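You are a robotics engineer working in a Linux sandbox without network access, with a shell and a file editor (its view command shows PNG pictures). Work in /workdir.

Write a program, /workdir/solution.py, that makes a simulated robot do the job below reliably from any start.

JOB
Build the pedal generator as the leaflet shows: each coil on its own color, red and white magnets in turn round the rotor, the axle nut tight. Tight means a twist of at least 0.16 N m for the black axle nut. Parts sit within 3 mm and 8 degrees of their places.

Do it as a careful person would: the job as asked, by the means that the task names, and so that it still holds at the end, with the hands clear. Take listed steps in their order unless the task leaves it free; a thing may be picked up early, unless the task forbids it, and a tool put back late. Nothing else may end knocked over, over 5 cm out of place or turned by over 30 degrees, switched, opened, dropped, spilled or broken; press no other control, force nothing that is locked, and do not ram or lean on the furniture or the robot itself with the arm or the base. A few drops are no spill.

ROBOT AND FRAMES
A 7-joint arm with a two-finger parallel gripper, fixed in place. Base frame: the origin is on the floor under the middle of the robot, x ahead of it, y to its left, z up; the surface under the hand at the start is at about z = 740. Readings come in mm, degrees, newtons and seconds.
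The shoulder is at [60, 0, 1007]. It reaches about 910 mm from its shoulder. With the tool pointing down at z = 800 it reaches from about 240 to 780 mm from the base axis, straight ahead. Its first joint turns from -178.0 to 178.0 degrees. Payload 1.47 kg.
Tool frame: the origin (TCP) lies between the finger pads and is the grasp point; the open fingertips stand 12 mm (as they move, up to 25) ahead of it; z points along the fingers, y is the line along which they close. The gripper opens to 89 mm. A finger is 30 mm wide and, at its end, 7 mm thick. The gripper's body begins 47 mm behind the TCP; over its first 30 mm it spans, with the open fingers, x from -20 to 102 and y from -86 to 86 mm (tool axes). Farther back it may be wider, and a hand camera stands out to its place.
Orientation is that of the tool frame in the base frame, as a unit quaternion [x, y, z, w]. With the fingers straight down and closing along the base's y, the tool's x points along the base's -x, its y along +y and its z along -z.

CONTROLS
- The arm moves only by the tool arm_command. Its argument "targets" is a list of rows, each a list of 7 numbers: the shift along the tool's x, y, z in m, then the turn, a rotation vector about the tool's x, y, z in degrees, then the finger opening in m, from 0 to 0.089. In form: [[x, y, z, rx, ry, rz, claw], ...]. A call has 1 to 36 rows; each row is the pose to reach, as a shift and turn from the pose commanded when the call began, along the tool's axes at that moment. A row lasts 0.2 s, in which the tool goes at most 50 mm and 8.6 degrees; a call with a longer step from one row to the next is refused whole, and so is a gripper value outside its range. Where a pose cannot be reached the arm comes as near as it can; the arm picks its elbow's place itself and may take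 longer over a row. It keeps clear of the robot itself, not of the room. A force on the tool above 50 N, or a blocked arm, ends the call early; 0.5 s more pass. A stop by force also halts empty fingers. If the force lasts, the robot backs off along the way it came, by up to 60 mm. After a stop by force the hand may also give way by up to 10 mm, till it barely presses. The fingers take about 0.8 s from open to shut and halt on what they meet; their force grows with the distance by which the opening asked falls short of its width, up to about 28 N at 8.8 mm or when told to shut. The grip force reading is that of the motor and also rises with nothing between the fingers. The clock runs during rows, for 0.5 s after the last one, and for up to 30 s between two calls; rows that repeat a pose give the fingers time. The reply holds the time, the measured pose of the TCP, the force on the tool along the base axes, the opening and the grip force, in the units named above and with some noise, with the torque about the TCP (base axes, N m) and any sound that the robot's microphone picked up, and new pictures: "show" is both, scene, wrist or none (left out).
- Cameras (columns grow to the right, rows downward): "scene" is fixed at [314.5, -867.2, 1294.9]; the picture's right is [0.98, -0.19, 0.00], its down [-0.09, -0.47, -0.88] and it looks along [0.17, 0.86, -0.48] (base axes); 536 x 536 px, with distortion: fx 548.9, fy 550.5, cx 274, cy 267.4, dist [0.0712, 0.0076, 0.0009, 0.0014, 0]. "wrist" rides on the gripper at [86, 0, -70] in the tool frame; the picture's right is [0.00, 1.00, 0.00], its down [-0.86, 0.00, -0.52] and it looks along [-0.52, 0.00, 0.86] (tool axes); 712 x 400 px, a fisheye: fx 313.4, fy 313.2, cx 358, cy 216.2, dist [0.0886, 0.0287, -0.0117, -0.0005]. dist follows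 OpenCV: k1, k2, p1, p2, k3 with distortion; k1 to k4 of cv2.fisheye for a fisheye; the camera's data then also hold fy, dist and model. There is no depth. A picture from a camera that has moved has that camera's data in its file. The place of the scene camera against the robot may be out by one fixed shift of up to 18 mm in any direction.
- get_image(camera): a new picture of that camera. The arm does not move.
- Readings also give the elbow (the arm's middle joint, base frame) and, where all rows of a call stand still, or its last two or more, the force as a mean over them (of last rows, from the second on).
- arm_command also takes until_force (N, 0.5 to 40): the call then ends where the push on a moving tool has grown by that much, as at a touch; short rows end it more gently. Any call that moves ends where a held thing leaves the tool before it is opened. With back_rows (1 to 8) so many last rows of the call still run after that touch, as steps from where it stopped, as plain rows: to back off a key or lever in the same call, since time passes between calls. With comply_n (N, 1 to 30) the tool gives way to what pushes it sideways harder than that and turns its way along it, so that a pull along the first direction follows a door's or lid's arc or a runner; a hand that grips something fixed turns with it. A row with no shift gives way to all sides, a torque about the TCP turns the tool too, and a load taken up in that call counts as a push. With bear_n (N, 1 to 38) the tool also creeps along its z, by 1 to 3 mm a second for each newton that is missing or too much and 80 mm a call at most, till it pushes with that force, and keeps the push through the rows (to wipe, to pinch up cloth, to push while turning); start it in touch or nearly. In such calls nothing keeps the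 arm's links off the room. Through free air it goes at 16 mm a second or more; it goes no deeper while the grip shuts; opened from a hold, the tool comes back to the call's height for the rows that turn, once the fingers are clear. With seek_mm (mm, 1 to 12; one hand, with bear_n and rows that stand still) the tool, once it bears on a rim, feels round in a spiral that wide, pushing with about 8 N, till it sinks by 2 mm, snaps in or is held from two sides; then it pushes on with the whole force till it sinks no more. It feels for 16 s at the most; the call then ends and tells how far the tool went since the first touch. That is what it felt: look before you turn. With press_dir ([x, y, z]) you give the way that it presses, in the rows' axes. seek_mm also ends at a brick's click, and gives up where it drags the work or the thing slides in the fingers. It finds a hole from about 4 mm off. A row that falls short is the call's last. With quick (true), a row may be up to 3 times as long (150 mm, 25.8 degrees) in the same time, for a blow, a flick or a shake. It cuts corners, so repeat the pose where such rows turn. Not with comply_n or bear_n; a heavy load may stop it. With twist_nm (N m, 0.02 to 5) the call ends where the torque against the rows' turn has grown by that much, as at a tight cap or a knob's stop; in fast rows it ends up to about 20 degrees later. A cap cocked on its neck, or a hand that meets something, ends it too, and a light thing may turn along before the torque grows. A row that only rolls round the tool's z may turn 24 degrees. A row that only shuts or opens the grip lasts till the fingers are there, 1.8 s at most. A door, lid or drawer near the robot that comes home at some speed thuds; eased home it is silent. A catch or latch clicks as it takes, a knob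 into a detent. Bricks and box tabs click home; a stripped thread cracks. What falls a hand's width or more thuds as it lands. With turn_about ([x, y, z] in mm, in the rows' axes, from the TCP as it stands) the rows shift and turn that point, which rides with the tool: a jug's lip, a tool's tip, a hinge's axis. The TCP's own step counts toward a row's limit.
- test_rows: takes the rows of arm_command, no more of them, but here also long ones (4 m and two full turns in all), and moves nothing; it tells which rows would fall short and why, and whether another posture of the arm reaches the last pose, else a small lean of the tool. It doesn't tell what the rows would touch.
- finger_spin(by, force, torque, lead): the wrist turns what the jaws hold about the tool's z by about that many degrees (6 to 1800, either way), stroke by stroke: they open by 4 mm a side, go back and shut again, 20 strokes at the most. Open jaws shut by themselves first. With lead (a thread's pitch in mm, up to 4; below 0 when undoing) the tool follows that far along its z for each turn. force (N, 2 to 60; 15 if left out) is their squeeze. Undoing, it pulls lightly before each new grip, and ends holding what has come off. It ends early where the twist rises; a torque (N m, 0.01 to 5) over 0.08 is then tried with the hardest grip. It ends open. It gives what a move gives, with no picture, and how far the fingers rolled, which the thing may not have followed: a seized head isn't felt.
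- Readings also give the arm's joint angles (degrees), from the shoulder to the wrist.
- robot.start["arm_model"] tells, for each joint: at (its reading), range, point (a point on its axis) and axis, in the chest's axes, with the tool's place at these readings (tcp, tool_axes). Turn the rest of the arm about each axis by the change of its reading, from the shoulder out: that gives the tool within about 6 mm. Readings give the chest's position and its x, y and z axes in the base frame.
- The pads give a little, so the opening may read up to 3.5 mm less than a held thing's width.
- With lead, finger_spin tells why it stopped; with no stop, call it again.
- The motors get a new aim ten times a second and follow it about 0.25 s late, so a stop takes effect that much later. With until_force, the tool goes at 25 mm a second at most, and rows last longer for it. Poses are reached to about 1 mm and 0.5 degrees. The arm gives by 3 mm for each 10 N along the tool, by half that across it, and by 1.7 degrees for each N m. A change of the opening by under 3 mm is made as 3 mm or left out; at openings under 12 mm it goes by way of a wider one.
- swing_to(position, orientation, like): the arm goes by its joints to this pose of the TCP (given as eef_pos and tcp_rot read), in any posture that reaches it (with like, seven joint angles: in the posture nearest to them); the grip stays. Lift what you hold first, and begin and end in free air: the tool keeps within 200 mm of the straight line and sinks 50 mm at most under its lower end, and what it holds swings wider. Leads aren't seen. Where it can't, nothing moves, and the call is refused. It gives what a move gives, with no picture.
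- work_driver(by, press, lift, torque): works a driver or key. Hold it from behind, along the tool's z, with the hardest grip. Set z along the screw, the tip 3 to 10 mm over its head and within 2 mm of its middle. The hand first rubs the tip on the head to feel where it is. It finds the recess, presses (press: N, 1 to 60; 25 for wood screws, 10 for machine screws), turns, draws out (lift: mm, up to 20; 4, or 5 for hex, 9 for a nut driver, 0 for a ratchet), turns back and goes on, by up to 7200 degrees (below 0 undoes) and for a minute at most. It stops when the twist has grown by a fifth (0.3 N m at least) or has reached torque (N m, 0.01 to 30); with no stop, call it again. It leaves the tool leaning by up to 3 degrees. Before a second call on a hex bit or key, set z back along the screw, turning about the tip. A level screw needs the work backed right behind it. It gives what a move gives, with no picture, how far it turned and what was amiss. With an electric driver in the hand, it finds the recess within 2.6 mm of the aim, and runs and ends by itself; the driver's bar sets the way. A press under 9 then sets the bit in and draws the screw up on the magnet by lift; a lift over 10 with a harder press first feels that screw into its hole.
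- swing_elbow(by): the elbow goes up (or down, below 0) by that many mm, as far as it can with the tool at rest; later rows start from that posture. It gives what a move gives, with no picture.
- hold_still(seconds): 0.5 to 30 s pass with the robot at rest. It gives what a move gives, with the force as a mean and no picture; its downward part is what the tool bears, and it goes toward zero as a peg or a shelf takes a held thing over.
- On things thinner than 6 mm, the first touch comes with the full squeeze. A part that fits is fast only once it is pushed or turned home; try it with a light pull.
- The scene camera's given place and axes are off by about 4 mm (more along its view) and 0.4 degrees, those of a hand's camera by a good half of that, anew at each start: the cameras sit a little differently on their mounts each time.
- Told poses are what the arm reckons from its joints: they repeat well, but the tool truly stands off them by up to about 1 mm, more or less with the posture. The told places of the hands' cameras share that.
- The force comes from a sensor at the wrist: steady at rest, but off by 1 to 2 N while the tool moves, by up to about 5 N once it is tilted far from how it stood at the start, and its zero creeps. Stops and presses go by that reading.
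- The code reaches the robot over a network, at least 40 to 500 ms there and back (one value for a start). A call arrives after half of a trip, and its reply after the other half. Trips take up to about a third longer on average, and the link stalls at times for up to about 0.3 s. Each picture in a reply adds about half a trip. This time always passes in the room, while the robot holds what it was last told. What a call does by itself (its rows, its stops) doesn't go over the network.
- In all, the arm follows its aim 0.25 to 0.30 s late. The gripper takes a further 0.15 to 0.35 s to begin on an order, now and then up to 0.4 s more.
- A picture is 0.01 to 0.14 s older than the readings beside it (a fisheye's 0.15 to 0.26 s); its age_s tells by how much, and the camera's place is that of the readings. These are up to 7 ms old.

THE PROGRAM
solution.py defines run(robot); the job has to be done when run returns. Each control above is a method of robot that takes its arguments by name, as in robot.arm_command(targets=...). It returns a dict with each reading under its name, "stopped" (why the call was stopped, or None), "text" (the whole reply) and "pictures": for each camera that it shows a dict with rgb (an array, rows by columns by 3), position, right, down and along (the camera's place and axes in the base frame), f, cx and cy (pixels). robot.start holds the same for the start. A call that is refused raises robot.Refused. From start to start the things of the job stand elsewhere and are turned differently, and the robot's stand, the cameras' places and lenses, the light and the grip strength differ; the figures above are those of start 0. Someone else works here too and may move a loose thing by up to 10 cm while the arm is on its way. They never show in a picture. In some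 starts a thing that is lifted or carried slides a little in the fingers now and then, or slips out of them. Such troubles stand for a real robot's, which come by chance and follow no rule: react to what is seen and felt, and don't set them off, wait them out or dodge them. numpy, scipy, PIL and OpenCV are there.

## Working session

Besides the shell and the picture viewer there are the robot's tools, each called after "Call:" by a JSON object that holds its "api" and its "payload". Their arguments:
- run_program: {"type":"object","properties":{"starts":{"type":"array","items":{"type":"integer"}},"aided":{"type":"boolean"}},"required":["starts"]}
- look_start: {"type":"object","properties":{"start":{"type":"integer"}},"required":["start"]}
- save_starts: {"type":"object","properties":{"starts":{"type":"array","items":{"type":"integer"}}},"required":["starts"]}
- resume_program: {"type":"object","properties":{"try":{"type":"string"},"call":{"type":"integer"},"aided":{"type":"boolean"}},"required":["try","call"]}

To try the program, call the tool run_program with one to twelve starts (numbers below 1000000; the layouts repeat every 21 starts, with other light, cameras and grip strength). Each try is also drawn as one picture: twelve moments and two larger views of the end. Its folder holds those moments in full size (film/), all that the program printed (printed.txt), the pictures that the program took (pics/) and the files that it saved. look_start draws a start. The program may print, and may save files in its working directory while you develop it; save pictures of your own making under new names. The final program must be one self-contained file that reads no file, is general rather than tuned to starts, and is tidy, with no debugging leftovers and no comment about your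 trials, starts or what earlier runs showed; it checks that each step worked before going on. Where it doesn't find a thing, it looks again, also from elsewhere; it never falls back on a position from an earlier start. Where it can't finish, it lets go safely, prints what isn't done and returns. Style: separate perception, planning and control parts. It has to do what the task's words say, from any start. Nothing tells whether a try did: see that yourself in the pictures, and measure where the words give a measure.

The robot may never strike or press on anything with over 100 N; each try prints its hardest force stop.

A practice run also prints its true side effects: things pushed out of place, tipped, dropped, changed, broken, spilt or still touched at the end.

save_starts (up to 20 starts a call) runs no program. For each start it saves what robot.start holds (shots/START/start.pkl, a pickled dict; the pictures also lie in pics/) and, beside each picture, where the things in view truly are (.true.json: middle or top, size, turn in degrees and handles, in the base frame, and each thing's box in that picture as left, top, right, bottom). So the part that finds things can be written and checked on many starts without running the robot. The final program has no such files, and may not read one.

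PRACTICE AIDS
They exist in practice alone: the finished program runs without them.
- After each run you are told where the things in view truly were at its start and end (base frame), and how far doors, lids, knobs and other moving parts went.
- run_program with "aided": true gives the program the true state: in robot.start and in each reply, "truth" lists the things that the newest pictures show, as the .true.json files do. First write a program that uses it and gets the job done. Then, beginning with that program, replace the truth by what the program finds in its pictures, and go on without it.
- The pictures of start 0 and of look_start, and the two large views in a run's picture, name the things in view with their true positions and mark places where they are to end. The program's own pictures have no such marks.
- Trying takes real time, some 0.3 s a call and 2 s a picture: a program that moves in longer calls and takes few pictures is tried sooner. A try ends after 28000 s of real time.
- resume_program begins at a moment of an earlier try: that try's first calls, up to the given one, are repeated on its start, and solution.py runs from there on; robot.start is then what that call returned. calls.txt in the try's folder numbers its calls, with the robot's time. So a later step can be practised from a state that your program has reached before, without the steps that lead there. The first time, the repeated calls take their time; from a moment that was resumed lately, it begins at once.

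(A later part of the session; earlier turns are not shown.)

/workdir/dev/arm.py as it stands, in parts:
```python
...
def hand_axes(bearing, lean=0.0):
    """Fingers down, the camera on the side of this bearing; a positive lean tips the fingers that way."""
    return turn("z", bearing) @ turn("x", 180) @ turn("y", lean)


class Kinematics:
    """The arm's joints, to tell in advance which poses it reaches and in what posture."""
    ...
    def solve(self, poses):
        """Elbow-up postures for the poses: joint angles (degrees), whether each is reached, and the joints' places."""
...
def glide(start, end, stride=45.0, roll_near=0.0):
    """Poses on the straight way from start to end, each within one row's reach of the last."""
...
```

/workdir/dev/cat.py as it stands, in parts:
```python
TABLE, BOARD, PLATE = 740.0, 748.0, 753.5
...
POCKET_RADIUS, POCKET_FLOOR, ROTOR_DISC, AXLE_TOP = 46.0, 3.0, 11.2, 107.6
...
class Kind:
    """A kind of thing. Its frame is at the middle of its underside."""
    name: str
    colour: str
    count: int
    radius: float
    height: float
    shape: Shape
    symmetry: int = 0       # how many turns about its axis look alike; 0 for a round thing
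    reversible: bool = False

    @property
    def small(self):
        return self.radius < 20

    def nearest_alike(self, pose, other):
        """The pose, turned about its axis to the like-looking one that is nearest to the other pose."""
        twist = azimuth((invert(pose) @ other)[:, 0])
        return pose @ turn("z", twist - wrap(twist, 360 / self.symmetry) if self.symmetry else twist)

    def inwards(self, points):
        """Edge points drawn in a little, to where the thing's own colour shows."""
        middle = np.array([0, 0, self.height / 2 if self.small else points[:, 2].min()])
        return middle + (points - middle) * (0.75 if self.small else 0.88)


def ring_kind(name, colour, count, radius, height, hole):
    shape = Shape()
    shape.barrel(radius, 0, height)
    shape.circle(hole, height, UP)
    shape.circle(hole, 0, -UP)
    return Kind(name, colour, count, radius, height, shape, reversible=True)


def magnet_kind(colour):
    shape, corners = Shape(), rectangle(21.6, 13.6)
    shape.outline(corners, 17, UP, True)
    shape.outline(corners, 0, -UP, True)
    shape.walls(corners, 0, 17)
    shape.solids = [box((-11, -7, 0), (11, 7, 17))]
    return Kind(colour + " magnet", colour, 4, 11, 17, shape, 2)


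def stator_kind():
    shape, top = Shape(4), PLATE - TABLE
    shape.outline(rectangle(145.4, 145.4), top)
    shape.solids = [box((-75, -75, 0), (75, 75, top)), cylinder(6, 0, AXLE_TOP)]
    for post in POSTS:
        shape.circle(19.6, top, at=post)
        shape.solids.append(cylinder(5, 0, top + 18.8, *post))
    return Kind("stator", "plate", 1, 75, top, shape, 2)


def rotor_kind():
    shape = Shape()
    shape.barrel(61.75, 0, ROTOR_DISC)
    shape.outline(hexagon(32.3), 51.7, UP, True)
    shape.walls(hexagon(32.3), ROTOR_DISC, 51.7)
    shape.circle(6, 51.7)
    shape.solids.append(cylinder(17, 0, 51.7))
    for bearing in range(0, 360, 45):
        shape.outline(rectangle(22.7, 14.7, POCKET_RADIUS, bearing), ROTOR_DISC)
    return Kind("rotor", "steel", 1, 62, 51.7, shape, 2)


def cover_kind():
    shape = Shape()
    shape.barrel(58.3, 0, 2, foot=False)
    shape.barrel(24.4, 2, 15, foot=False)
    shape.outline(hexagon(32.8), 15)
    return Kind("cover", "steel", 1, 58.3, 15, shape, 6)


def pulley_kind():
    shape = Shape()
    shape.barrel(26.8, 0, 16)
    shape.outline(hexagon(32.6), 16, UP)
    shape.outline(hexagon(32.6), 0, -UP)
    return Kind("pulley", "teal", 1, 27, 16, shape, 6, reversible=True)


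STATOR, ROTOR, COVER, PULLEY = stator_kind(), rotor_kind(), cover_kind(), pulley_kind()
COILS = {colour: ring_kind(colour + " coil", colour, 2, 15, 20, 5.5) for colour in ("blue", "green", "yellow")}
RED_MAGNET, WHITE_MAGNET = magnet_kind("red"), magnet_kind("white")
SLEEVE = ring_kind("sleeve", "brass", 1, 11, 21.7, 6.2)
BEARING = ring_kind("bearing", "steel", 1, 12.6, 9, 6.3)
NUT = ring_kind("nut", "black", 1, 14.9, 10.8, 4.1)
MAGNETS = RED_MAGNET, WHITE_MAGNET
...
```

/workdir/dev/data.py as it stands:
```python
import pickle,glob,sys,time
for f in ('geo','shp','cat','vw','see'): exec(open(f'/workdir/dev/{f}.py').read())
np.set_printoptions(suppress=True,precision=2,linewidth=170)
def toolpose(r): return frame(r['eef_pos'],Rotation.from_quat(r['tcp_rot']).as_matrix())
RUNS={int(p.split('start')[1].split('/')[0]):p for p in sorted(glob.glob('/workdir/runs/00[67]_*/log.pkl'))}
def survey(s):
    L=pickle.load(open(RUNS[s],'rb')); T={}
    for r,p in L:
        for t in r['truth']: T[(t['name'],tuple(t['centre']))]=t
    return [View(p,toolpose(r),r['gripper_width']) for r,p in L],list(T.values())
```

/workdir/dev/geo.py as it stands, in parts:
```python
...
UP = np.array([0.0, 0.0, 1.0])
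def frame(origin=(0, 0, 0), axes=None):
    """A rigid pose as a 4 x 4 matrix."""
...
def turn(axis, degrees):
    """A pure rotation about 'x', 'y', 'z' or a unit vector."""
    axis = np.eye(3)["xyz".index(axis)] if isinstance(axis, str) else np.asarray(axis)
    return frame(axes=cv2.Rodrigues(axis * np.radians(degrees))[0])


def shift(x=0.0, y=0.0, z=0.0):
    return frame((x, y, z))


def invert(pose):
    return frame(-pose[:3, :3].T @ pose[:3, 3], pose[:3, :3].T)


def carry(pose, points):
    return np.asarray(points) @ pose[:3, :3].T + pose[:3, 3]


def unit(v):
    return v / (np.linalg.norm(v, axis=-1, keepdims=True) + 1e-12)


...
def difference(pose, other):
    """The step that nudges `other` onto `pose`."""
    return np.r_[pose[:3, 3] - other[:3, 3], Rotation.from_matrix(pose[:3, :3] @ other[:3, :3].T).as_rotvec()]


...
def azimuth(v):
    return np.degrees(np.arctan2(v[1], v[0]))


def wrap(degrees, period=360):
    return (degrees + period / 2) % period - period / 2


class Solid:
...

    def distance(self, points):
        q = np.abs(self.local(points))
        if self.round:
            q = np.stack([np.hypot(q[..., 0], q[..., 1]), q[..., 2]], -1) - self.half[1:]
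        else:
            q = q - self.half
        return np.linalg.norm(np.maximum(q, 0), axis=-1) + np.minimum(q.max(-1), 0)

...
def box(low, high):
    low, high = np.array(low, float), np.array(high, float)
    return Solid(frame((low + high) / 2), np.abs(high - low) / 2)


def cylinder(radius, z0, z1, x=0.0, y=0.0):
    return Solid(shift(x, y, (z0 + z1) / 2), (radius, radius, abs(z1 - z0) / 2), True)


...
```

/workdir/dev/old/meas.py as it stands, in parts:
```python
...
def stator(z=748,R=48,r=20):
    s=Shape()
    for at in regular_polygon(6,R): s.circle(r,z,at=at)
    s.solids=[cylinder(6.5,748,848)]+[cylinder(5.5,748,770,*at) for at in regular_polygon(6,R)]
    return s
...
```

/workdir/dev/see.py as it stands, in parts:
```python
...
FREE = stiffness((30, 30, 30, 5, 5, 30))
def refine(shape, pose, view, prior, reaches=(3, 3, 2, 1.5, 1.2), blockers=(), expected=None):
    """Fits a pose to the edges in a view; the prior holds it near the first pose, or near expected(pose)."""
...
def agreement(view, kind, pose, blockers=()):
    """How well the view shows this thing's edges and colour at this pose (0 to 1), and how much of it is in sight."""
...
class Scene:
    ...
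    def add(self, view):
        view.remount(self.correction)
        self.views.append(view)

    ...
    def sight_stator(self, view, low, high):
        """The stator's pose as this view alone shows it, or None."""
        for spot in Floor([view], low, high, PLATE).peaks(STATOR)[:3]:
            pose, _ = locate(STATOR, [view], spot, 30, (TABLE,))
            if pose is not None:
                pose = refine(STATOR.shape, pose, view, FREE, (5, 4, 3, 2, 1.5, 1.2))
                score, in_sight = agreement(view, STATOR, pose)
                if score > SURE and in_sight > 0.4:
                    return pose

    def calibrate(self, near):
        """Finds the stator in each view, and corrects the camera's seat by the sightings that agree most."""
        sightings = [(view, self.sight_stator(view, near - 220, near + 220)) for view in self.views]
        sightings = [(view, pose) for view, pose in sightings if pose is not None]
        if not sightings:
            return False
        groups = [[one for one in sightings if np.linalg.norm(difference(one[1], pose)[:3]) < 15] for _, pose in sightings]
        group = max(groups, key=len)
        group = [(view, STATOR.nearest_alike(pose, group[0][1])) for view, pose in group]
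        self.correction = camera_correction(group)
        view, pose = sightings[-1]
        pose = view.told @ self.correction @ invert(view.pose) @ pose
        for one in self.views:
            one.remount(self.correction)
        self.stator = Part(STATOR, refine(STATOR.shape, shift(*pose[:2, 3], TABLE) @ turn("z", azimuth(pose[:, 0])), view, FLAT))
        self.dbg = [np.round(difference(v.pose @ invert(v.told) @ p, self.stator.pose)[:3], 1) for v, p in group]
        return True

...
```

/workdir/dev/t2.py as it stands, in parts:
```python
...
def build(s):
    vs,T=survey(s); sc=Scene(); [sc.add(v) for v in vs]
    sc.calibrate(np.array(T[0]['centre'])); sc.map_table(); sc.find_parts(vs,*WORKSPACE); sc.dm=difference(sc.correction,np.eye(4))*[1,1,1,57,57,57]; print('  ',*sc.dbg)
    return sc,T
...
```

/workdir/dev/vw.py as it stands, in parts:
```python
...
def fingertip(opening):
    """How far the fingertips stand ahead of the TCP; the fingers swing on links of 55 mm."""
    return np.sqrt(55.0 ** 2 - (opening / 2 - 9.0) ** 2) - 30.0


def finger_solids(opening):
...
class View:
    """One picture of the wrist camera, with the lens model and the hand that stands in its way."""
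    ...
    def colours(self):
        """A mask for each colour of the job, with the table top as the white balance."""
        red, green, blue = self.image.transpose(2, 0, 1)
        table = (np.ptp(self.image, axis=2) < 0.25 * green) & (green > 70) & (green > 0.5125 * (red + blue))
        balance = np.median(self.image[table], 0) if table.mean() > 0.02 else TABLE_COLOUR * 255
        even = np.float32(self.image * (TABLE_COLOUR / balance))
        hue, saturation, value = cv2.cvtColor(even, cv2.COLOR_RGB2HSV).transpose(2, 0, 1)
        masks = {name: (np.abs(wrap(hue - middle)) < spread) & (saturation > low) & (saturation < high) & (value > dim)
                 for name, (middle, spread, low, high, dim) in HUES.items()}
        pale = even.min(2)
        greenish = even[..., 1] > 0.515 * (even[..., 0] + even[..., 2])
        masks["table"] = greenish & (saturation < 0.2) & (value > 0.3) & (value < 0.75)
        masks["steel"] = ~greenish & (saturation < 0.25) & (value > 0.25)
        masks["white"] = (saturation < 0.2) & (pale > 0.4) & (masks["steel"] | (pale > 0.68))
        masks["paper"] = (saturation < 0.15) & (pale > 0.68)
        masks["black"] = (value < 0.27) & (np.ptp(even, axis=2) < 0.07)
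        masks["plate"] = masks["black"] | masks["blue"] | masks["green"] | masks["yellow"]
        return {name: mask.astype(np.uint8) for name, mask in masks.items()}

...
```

View /tmp/b.png

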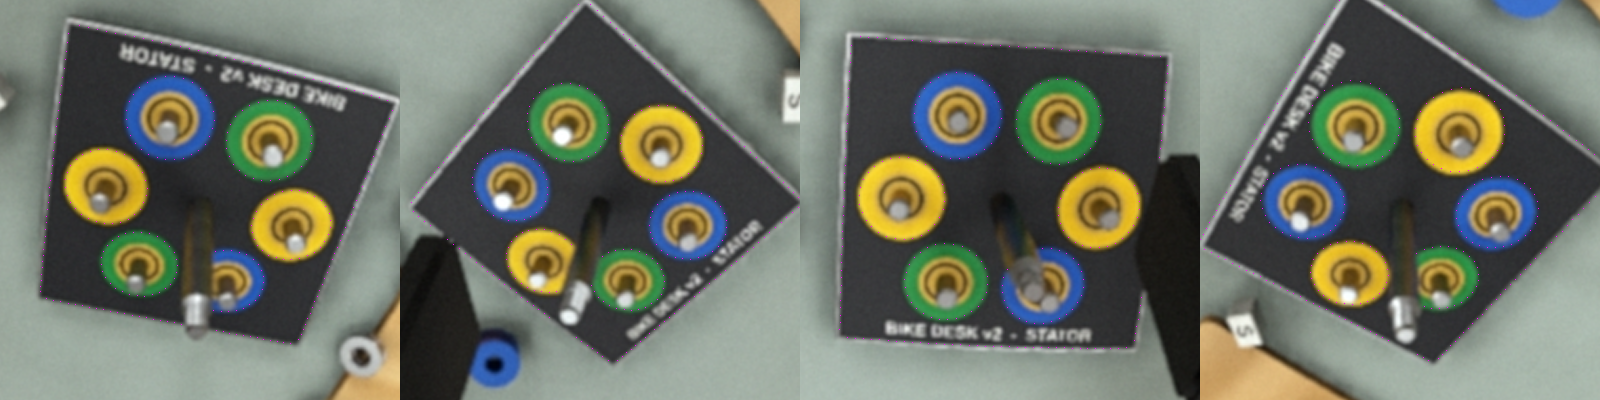

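View /tmp/a.png

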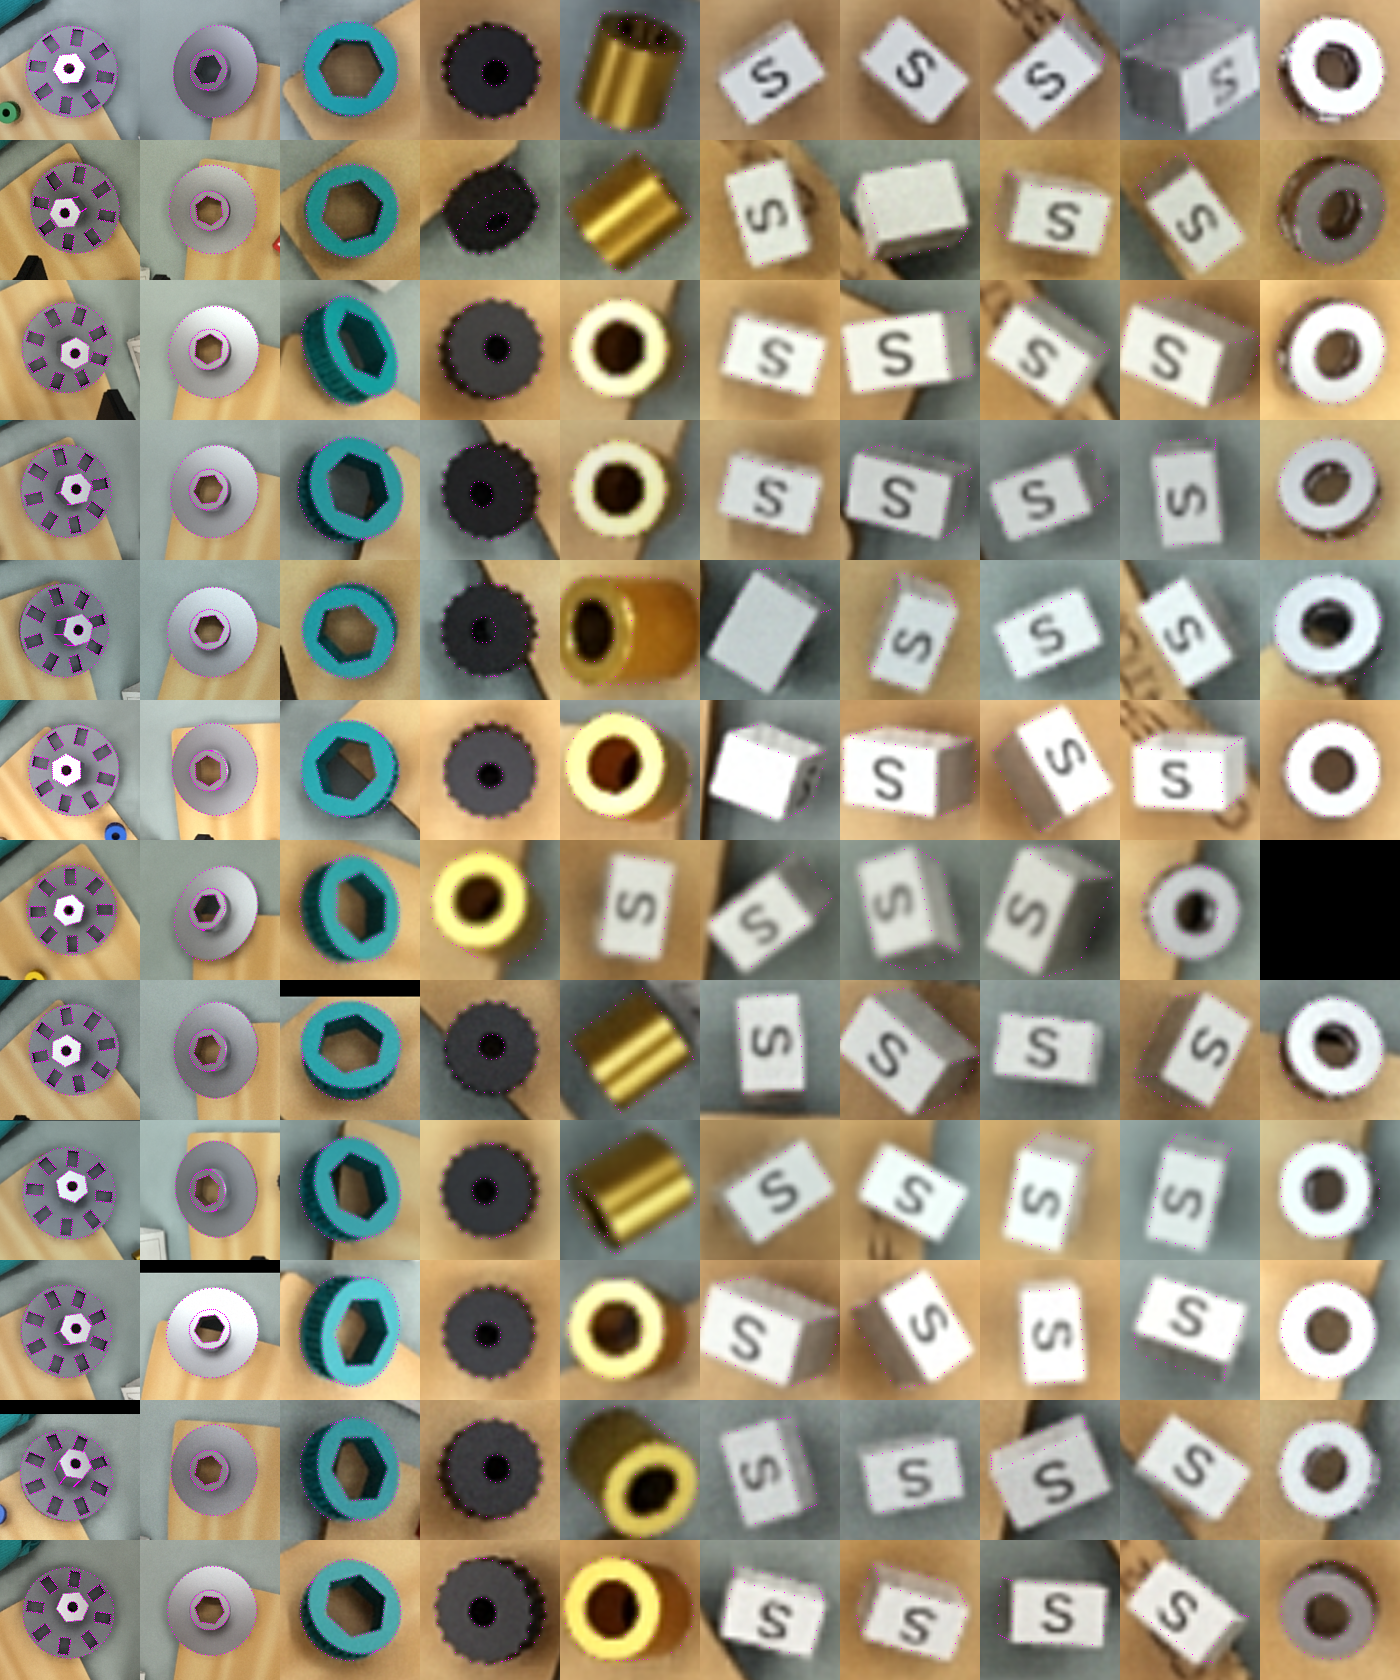

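```bash
cd /workdir/dev
python3 - <<'E'
s=open('see.py').read()
s=s.replace('''                pose = refine(STATOR.shape, pose, view, FREE, (5, 4, 3, 2, 1.5, 1.2))
''','''                ray = (pose[:3, 3] - view.eye) / np.linalg.norm(pose[:3, 3] - view.eye)
                fits = [refine(STATOR.shape, frame(depth * ray) @ pose, view, FREE, (4, 3, 2, 1.5, 1.2)) for depth in (-10, -5, 0, 5, 10)]
                pose = max(fits, key=lambda fit: agreement(view, STATOR, fit)[0])
''')
s=s.replace('''        self.dbg = [np.round(difference(v.pose @ invert(v.told) @ p, self.stator.pose)[:3], 1) for v, p in group]
''','')
open('see.py','w').write(s)
t=open('t2.py').read().replace("; print('  ',*sc.dbg)",""); open('t2.py','w').write(t)
v=open('vw.py').read().replace('(value < 0.27) & (np.ptp(even, axis=2) < 0.07)','(value < 0.34) & (np.ptp(even, axis=2) < 0.07)'); open('vw.py','w').write(v)
c=open('cat.py').read()
c=c.replace('''    shape: Shape
    symmetry''','''    shape: Shape
    width: float            # between the fingers
    bite: float             # how far below its top the fingertips go
    symmetry''')
c=c.replace("def ring_kind(name, colour, count, radius, height, hole):","def ring_kind(name, colour, count, radius, height, hole, bite):").replace("height, shape, reversible=True)","height, shape, 2 * radius, bite, reversible=True)")
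c=c.replace("11, 17, shape, 2)","11, 17, shape, 14, 7.3, 2)").replace("75, top, shape, 2)","75, top, shape, 0, 0, 2)").replace("51.7, shape, 2)","51.7, shape, 32.3, 30, 2)").replace("58.3, 15, shape, 6)","58.3, 15, shape, 48.8, 11, 6)").replace("27, 16, shape, 6,","27, 16, shape, 53.6, 12, 6,")
c=c.replace("15, 20, 5.5)","15, 20, 5.5, 14)").replace("21.7, 6.2)","21.7, 6.2, 10)").replace("9, 6.3)","9, 6.3, 7)").replace("10.8, 4.1)","10.8, 4.1, 8.5)")
open('cat.py','w').write(c)
g=open('geo.py').read()
g=g.replace('''    def distance(self''','''    def surface(self, spacing):
        """Points spread over its faces."""
        counts = np.int32(np.ceil(2 * self.half / spacing)) + 1
        grid = np.stack(np.meshgrid(*[np.linspace(-1, 1, count) for count in counts]), -1).reshape(-1, 3)
        grid = grid[np.abs(grid).max(1) > 0.999]
        if self.round:
            grid[:, :2] = unit(grid[:, :2]) * np.abs(grid[:, :2]).max(1, keepdims=True)
        return carry(self.pose, grid * self.half)

    def distance(self''')
open('geo.py','w').write(g)
E
cat > plan.py <<'E'
TRAVEL_FLOOR = TABLE + AXLE_TOP + 12    # nothing of the hand or its load goes lower on the way
HAND_BODY = [box((-24, -54, -77), (24, 54, -47)), box((-39, -54, -160), (39, 54, -77)), box((-58, -17, -116), (-34, 17, -75)),
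             box((24, -19, -97), (105, 19, -54)), cylinder(46, -280, -160)]


@cache
def hand_points(opening):
    """Points on the hand, and the clearance that each is to keep."""
    fingers = finger_solids(opening)
    tips = np.vstack([solid.surface(3.5) for solid in fingers[0::4]])
    shafts = np.vstack([solid.surface(6) for solid in fingers[1::4]])
    rest = np.vstack([solid.surface(9) for solid in fingers[2::4] + fingers[3::4] + HAND_BODY])
    return np.vstack([tips, shafts, rest]), np.r_[np.full(len(tips), 1.2), np.full(len(shafts), 2.0), np.full(len(rest), 4.0)]


def clear(points, margins, solids):
    if (points[:, 2] - margins).min() < TABLE:
        return False
    low, high = points.min(0), points.max(0)
    for solid in solids:
        if np.linalg.norm(np.clip(solid.pose[:3, 3], low, high) - solid.pose[:3, 3]) < np.linalg.norm(solid.half) + 5:
            if (solid.distance(points) < margins).any():
                return False
    return True


def hand_clear(tool, opening, solids):
    points, margins = hand_points(round(opening))
    return clear(carry(tool, points), margins, solids)


def way_out(tool):
    """The direction, as near to straight up as can be, in which open fingers slide off a thing."""
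    return unit(UP - tool[:3, 1] * tool[2, 1])


def raised(tool, opening, floor, direction=UP, load=()):
    """The tool, moved along the direction till the hand and its load (points, tool frame) are just above the floor."""
    lowest = carry(tool, np.vstack([hand_points(round(opening))[0], *load]))[:, 2].min()
    return frame(direction * (floor - lowest) / direction[2]) @ tool


@dataclass
class Grip:
    """How the fingers take a part: the tool's pose in the part's frame, and the width between them."""
    tool: np.ndarray
    width: float
    cost: float


def straight_grips(kind):
    """Grips along the part's axis, as it is to be put in its place."""
    def grip(bite, aside):
        return Grip(shift(aside, 0, kind.height - bite + fingertip(kind.width)) @ hand_axes(0), kind.width,
                    abs(aside) / 4 + (kind.bite - bite) / 2)

    bites = [bite for bite in kind.bite - np.array([0, 1, 2.5, 4.5]) if bite > 5.5]
    asides = (0, 3, -3) if kind is NUT or not kind.small else (0, 4, -4, 8, -8)
    return sorted((grip(bite, aside) for bite in bites for aside in asides), key=lambda one: one.cost)


def leaning_grips(kind):
    """Grips with the hand leaning about the line of closing, to fetch a part from afar or to set it upright."""
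    grips = []
    length = kind.height if kind.small or kind is PULLEY else kind.bite + 2
    sides = [(0, 14, 11), (90, 22, 7)] if kind in MAGNETS else [(0, kind.width, 0)]
    for spin, width, breadth in sides:
        patch = np.mgrid[-breadth:breadth:7j, 0:0:1j, -length / 2:length / 2:15j].reshape(3, -1).T
        for lean in (0, 12, -12, 24, -24, 36, -36, 48, -48, 60, -60, 72, -72):
            for aside in (0, 5, -5, 9, -9):
                for depth in np.arange(length / 2 - 2, -6, -2.5):
                    tool = hand_axes(0, lean) @ shift(aside, 0, depth - fingertip(width))
                    x, _, z = carry(invert(tool), patch).T
                    held = np.mean((np.abs(x) < 15) & (z < fingertip(width)))
                    if held > 0.36:
                        grips.append(Grip(shift(z=kind.height - length / 2) @ turn("z", spin) @ tool, width,
                                          abs(lean) / 24 + 4 * (1 - held) + abs(aside) / 10))
    return sorted(grips, key=lambda one: one.cost)


def like_poses(kind, pose):
    """The poses of the part that the fingers can't tell from this one."""
    if kind.symmetry:
        spins = range(0, 360, 180 if kind in MAGNETS else 60 if kind is ROTOR else 15)
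    else:
        spins = azimuth(pose[2, :2]) + np.arange(0, 360, 15)
    poses = [pose @ turn("z", spin) for spin in spins]
    if kind.reversible:
        poses += [one @ shift(z=kind.height) @ turn("y", 180) for one in poses]
    return [one for one in poses if one[2, 2] > -0.5 or not kind.reversible]


@dataclass
class Transfer:
    """A planned move of a part: where the tool takes it and where the tool puts it."""
    grip: Grip
    pick: np.ndarray
    gap: float
    place: np.ndarray
    goal: np.ndarray


class Planner:
    def __init__(self, kinematics, scene):
        self.kinematics, self.scene = kinematics, scene

    def reachable(self, tools, width):
        """For each tool pose: whether the arm reaches it and the pose above it, and the wrist's roll there."""
        above = [raised(tool, width, TRAVEL_FLOOR + 15, way_out(tool)) for tool in tools]
        joints, reached, points = self.kinematics.solve(np.array([*tools, *above]))
        reached &= points[:, 3:, 2].min(1) > TABLE + 95
        for solid in self.scene.fixtures:
            reached &= solid.distance(points[:, 3:]).min(1) > 65
        return reached.reshape(2, -1).all(0), joints[:len(tools), 6]

    def ranked(self, tools, width, solids, extra=0.0):
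        """Indices of the tool poses that are in reach, the most comfortable first, and the wrist's roll at each."""
        tools = np.array(tools)
        fair = np.flatnonzero((tools[:, 2, 2] < -0.25) & (np.abs(tools[:, 2, 1]) < 0.7))
        fair = np.array([k for k in fair if hand_clear(tools[k], width, ())], int)
        if not len(fair):
            return []
        reached, rolls = self.reachable(tools[fair], width)
        cost = (np.abs(rolls) / 120) ** 4 + 2 * np.abs(tools[fair, 2, 1]) + (extra + np.zeros(len(tools)))[fair]
        return [(fair[k], rolls[k], cost[k]) for k in np.argsort(cost) if reached[k]]

    @staticmethod
    def opens_freely(tool, width, gap, solids):
        """Whether the hand, opened to the gap, gets to this pose and shuts there without touching anything else."""
        out = way_out(tool)
        return hand_clear(tool, width, solids) and all(hand_clear(frame(out * back) @ tool, gap, solids) for back in (0, 12, 30, 60, 110))

    def transfer(self, part, grips, goals, goal_costs=0.0):
        """The best way to take the part with one of the grips and put it at one of the goals, or None."""
        solids = self.scene.solids(without=[part])
        origins = like_poses(part.kind, part.pose)
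        for slack in (14, 7):
            for grip in grips:
                picks = [(origins[k] @ grip.tool, roll, cost) for k, roll, cost in
                         self.ranked([origin @ grip.tool for origin in origins], grip.width, solids)]
                picks = [pick for pick in picks if self.opens_freely(pick[0], grip.width, grip.width + slack, solids)]
                if not picks:
                    continue
                for k, roll, _ in self.ranked([goal @ grip.tool for goal in goals], grip.width, solids, goal_costs):
                    place = goals[k] @ grip.tool
                    if self.opens_freely(place, grip.width, grip.width + 4, solids):
                        pick = min(picks, key=lambda one: one[2] + abs(one[1] - roll) / 200)[0]
                        return Transfer(grip, pick, grip.width + slack, place, goals[k])

    def route(self, start, end, roll, opening, load=()):
        """Poses on a clear way between two raised poses, with the wrist rolling by about this much."""
        shoulder = self.kinematics.shoulder * (1, 1, 0)
        least = min(340, *(np.linalg.norm((pose[:3, 3] - shoulder)[:2]) for pose in (start, end)))
        solids = self.scene.solids()
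        for pull, lift in ((0, 0), (40, 30), (90, 60), (150, 120)):
            poses = glide(start, end, 45 - pull / 6, roll)
            for k, pose in enumerate(poses[:-1]):
                outward, bulge = (pose[:3, 3] - shoulder) * (1, 1, 0), np.sin(np.pi * (k + 1) / len(poses))
                radius = max(least, np.linalg.norm(outward) - pull * bulge)
                pose = frame(unit(outward) * radius - outward + UP * lift * bulge) @ pose
                lifted = raised(pose, opening, TRAVEL_FLOOR - 2, load=load)
                poses[k] = lifted if lifted[2, 3] > pose[2, 3] else pose
            if all(hand_clear(pose, opening, self.scene.fixtures) for pose in poses[:-1]):
                break
        return poses
E
cat > ctl.py <<'E'
class Trouble(Exception):
    """A step didn't go as planned."""


class Slipped(Trouble):
    """The part has left the fingers."""


class Arm:
    """Moves the tool through poses in the base frame, and keeps the last readings."""

    def __init__(self, robot, scene):
        self.robot, self.scene, self.reading = robot, scene, robot.start
        self.kinematics = Kinematics(robot.start)
        self.claw = WIDE

    @property
    def pose(self):
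        return frame(self.reading["eef_pos"], Rotation.from_quat(self.reading["tcp_rot"]).as_matrix())

    @property
    def opening(self):
        return self.reading["gripper_width"]

    def roll_to(self, goal):
        """About how far the tool has to roll on its way to the goal so that the last joint stays within its range."""
        now, then = self.kinematics.solve([self.pose, goal])[0]
        actual = self.reading["joint angles"][6]
        return then[6] - (actual + wrap(now[6] - actual)) - wrap(then[0] - now[0])

    def follow(self, poses, claw=None, look=False, **options):
        """Runs through the poses; gives why the arm stopped early, if it did."""
        self.claw = self.claw if claw is None else float(np.clip(claw, 0, WIDE))
        steps = [self.pose]
        for pose in poses:
            steps += [pose] if within_row(steps[-1], pose) else glide(steps[-1], pose)
        steps = steps[1:] + [steps[-1]] * (2 if look else 0)
        while steps:
            base, batch, steps = invert(self.pose), steps[:34], steps[34:]
            rows = [[*(base @ pose)[:3, 3] / 1000, *Rotation.from_matrix((base @ pose)[:3, :3]).as_rotvec(degrees=True), self.claw / 1000]
                    for pose in batch]
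            self.reading = self.robot.arm_command(targets=np.array(rows).tolist(), show="wrist" if look and not steps else "none", **options)
            if self.reading["stopped"]:
                return self.reading["stopped"]
            if steps:
                steps = glide(self.pose, batch[-1]) + steps

    def view(self):
        view = View(self.reading["pictures"]["wrist"], self.pose, self.opening)
        self.scene.add(view)
        return view
E
python3 - <<'E'
a=open('/workdir/dev/arm.py').read()
a='WIDE = 89.0\n'+a+'''

def within_row(start, end):
    step = difference(invert(start) @ end, np.eye(4))
    rolls_only = np.linalg.norm(step[:3]) < 0.01 and np.linalg.norm(step[3:5]) < 1e-4
    return np.linalg.norm(step[:3]) < 49 and np.degrees(np.linalg.norm(step[3:])) < (23.5 if rolls_only else 8.4)
'''
open('/workdir/dev/arm.py','w').write(a)
d=open('/workdir/dev/data.py').read().replace("('geo','shp','cat','vw','see')","('geo','shp','cat','vw','see','arm','plan','ctl')").replace("exec(open(f'/workdir/dev/{f}.py').read())","exec(compile(open(f'/workdir/dev/{f}.py').read(),f'/workdir/dev/{f}.py','exec'))")
open('/workdir/dev/data.py','w').write(d)
E
cat > t4.py <<'E'
from t2 import *
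# cache scenes for the planner tests
for s in map(int,sys.argv[1:]):
    sc,T=build(s); print(s,len(sc.parts),sc.dm,np.sort([p.score for p in sc.parts])[:3])
    pickle.dump(dict(stator=sc.stator.pose,parts=[(p.kind.name,p.pose) for p in sc.parts],solids=[[(b.pose,b.half) for b in l] for l in (sc.boards,sc.fixtures)],edge=sc.table_edge),open(f'/workdir/dev/scene{s}.pkl','wb'))
E
(python3 t4.py 7 12 22 23 24 25 > /tmp/o1 2>&1 & python3 t4.py 26 27 29 30 31 32 > /tmp/o2 2>&1; wait); cat /tmp/o1 /tmp/o2
```

```text
7 20 [ 0.22  0.89  0.74 -0.15  0.02 -0.01] [0.36 0.42 0.5 ]
12 20 [ 0.05  0.09 -0.15 -0.07 -0.2  -0.09] [0.52 0.53 0.57]
22 20 [ 3.05  1.01 -0.95  0.05 -0.09 -0.02] [0.42 0.53 0.53]
23 20 [-1.56 -0.23 -2.54 -0.   -0.1   0.02] [0.5  0.53 0.54]
24 20 [-0.54  1.35 -2.74  0.03 -0.01  0.08] [0.45 0.52 0.55]
25 20 [ 1.69 -0.7   6.07 -0.    0.18  0.04] [0.4  0.55 0.56]
26 20 [ 0.68  0.69 -9.46  0.1  -0.15 -0.04] [0.37 0.43 0.43]
27 20 [ 0.14 -0.86  2.77 -0.08  0.18  0.09] [0.48 0.53 0.54]
29 20 [ 3.19  0.64 -3.57 -0.07 -0.01 -0.03] [0.42 0.44 0.49]
30 20 [ 2.55  2.5  -2.44 -0.11 -0.05 -0.01] [0.42 0.55 0.56]
31 20 [-0.1   0.31 -0.31  0.05  0.09  0.04] [0.42 0.49 0.55]
32 20 [ 0.74  1.82  0.2  -0.01 -0.14 -0.04] [0.53 0.53 0.6 ]
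```

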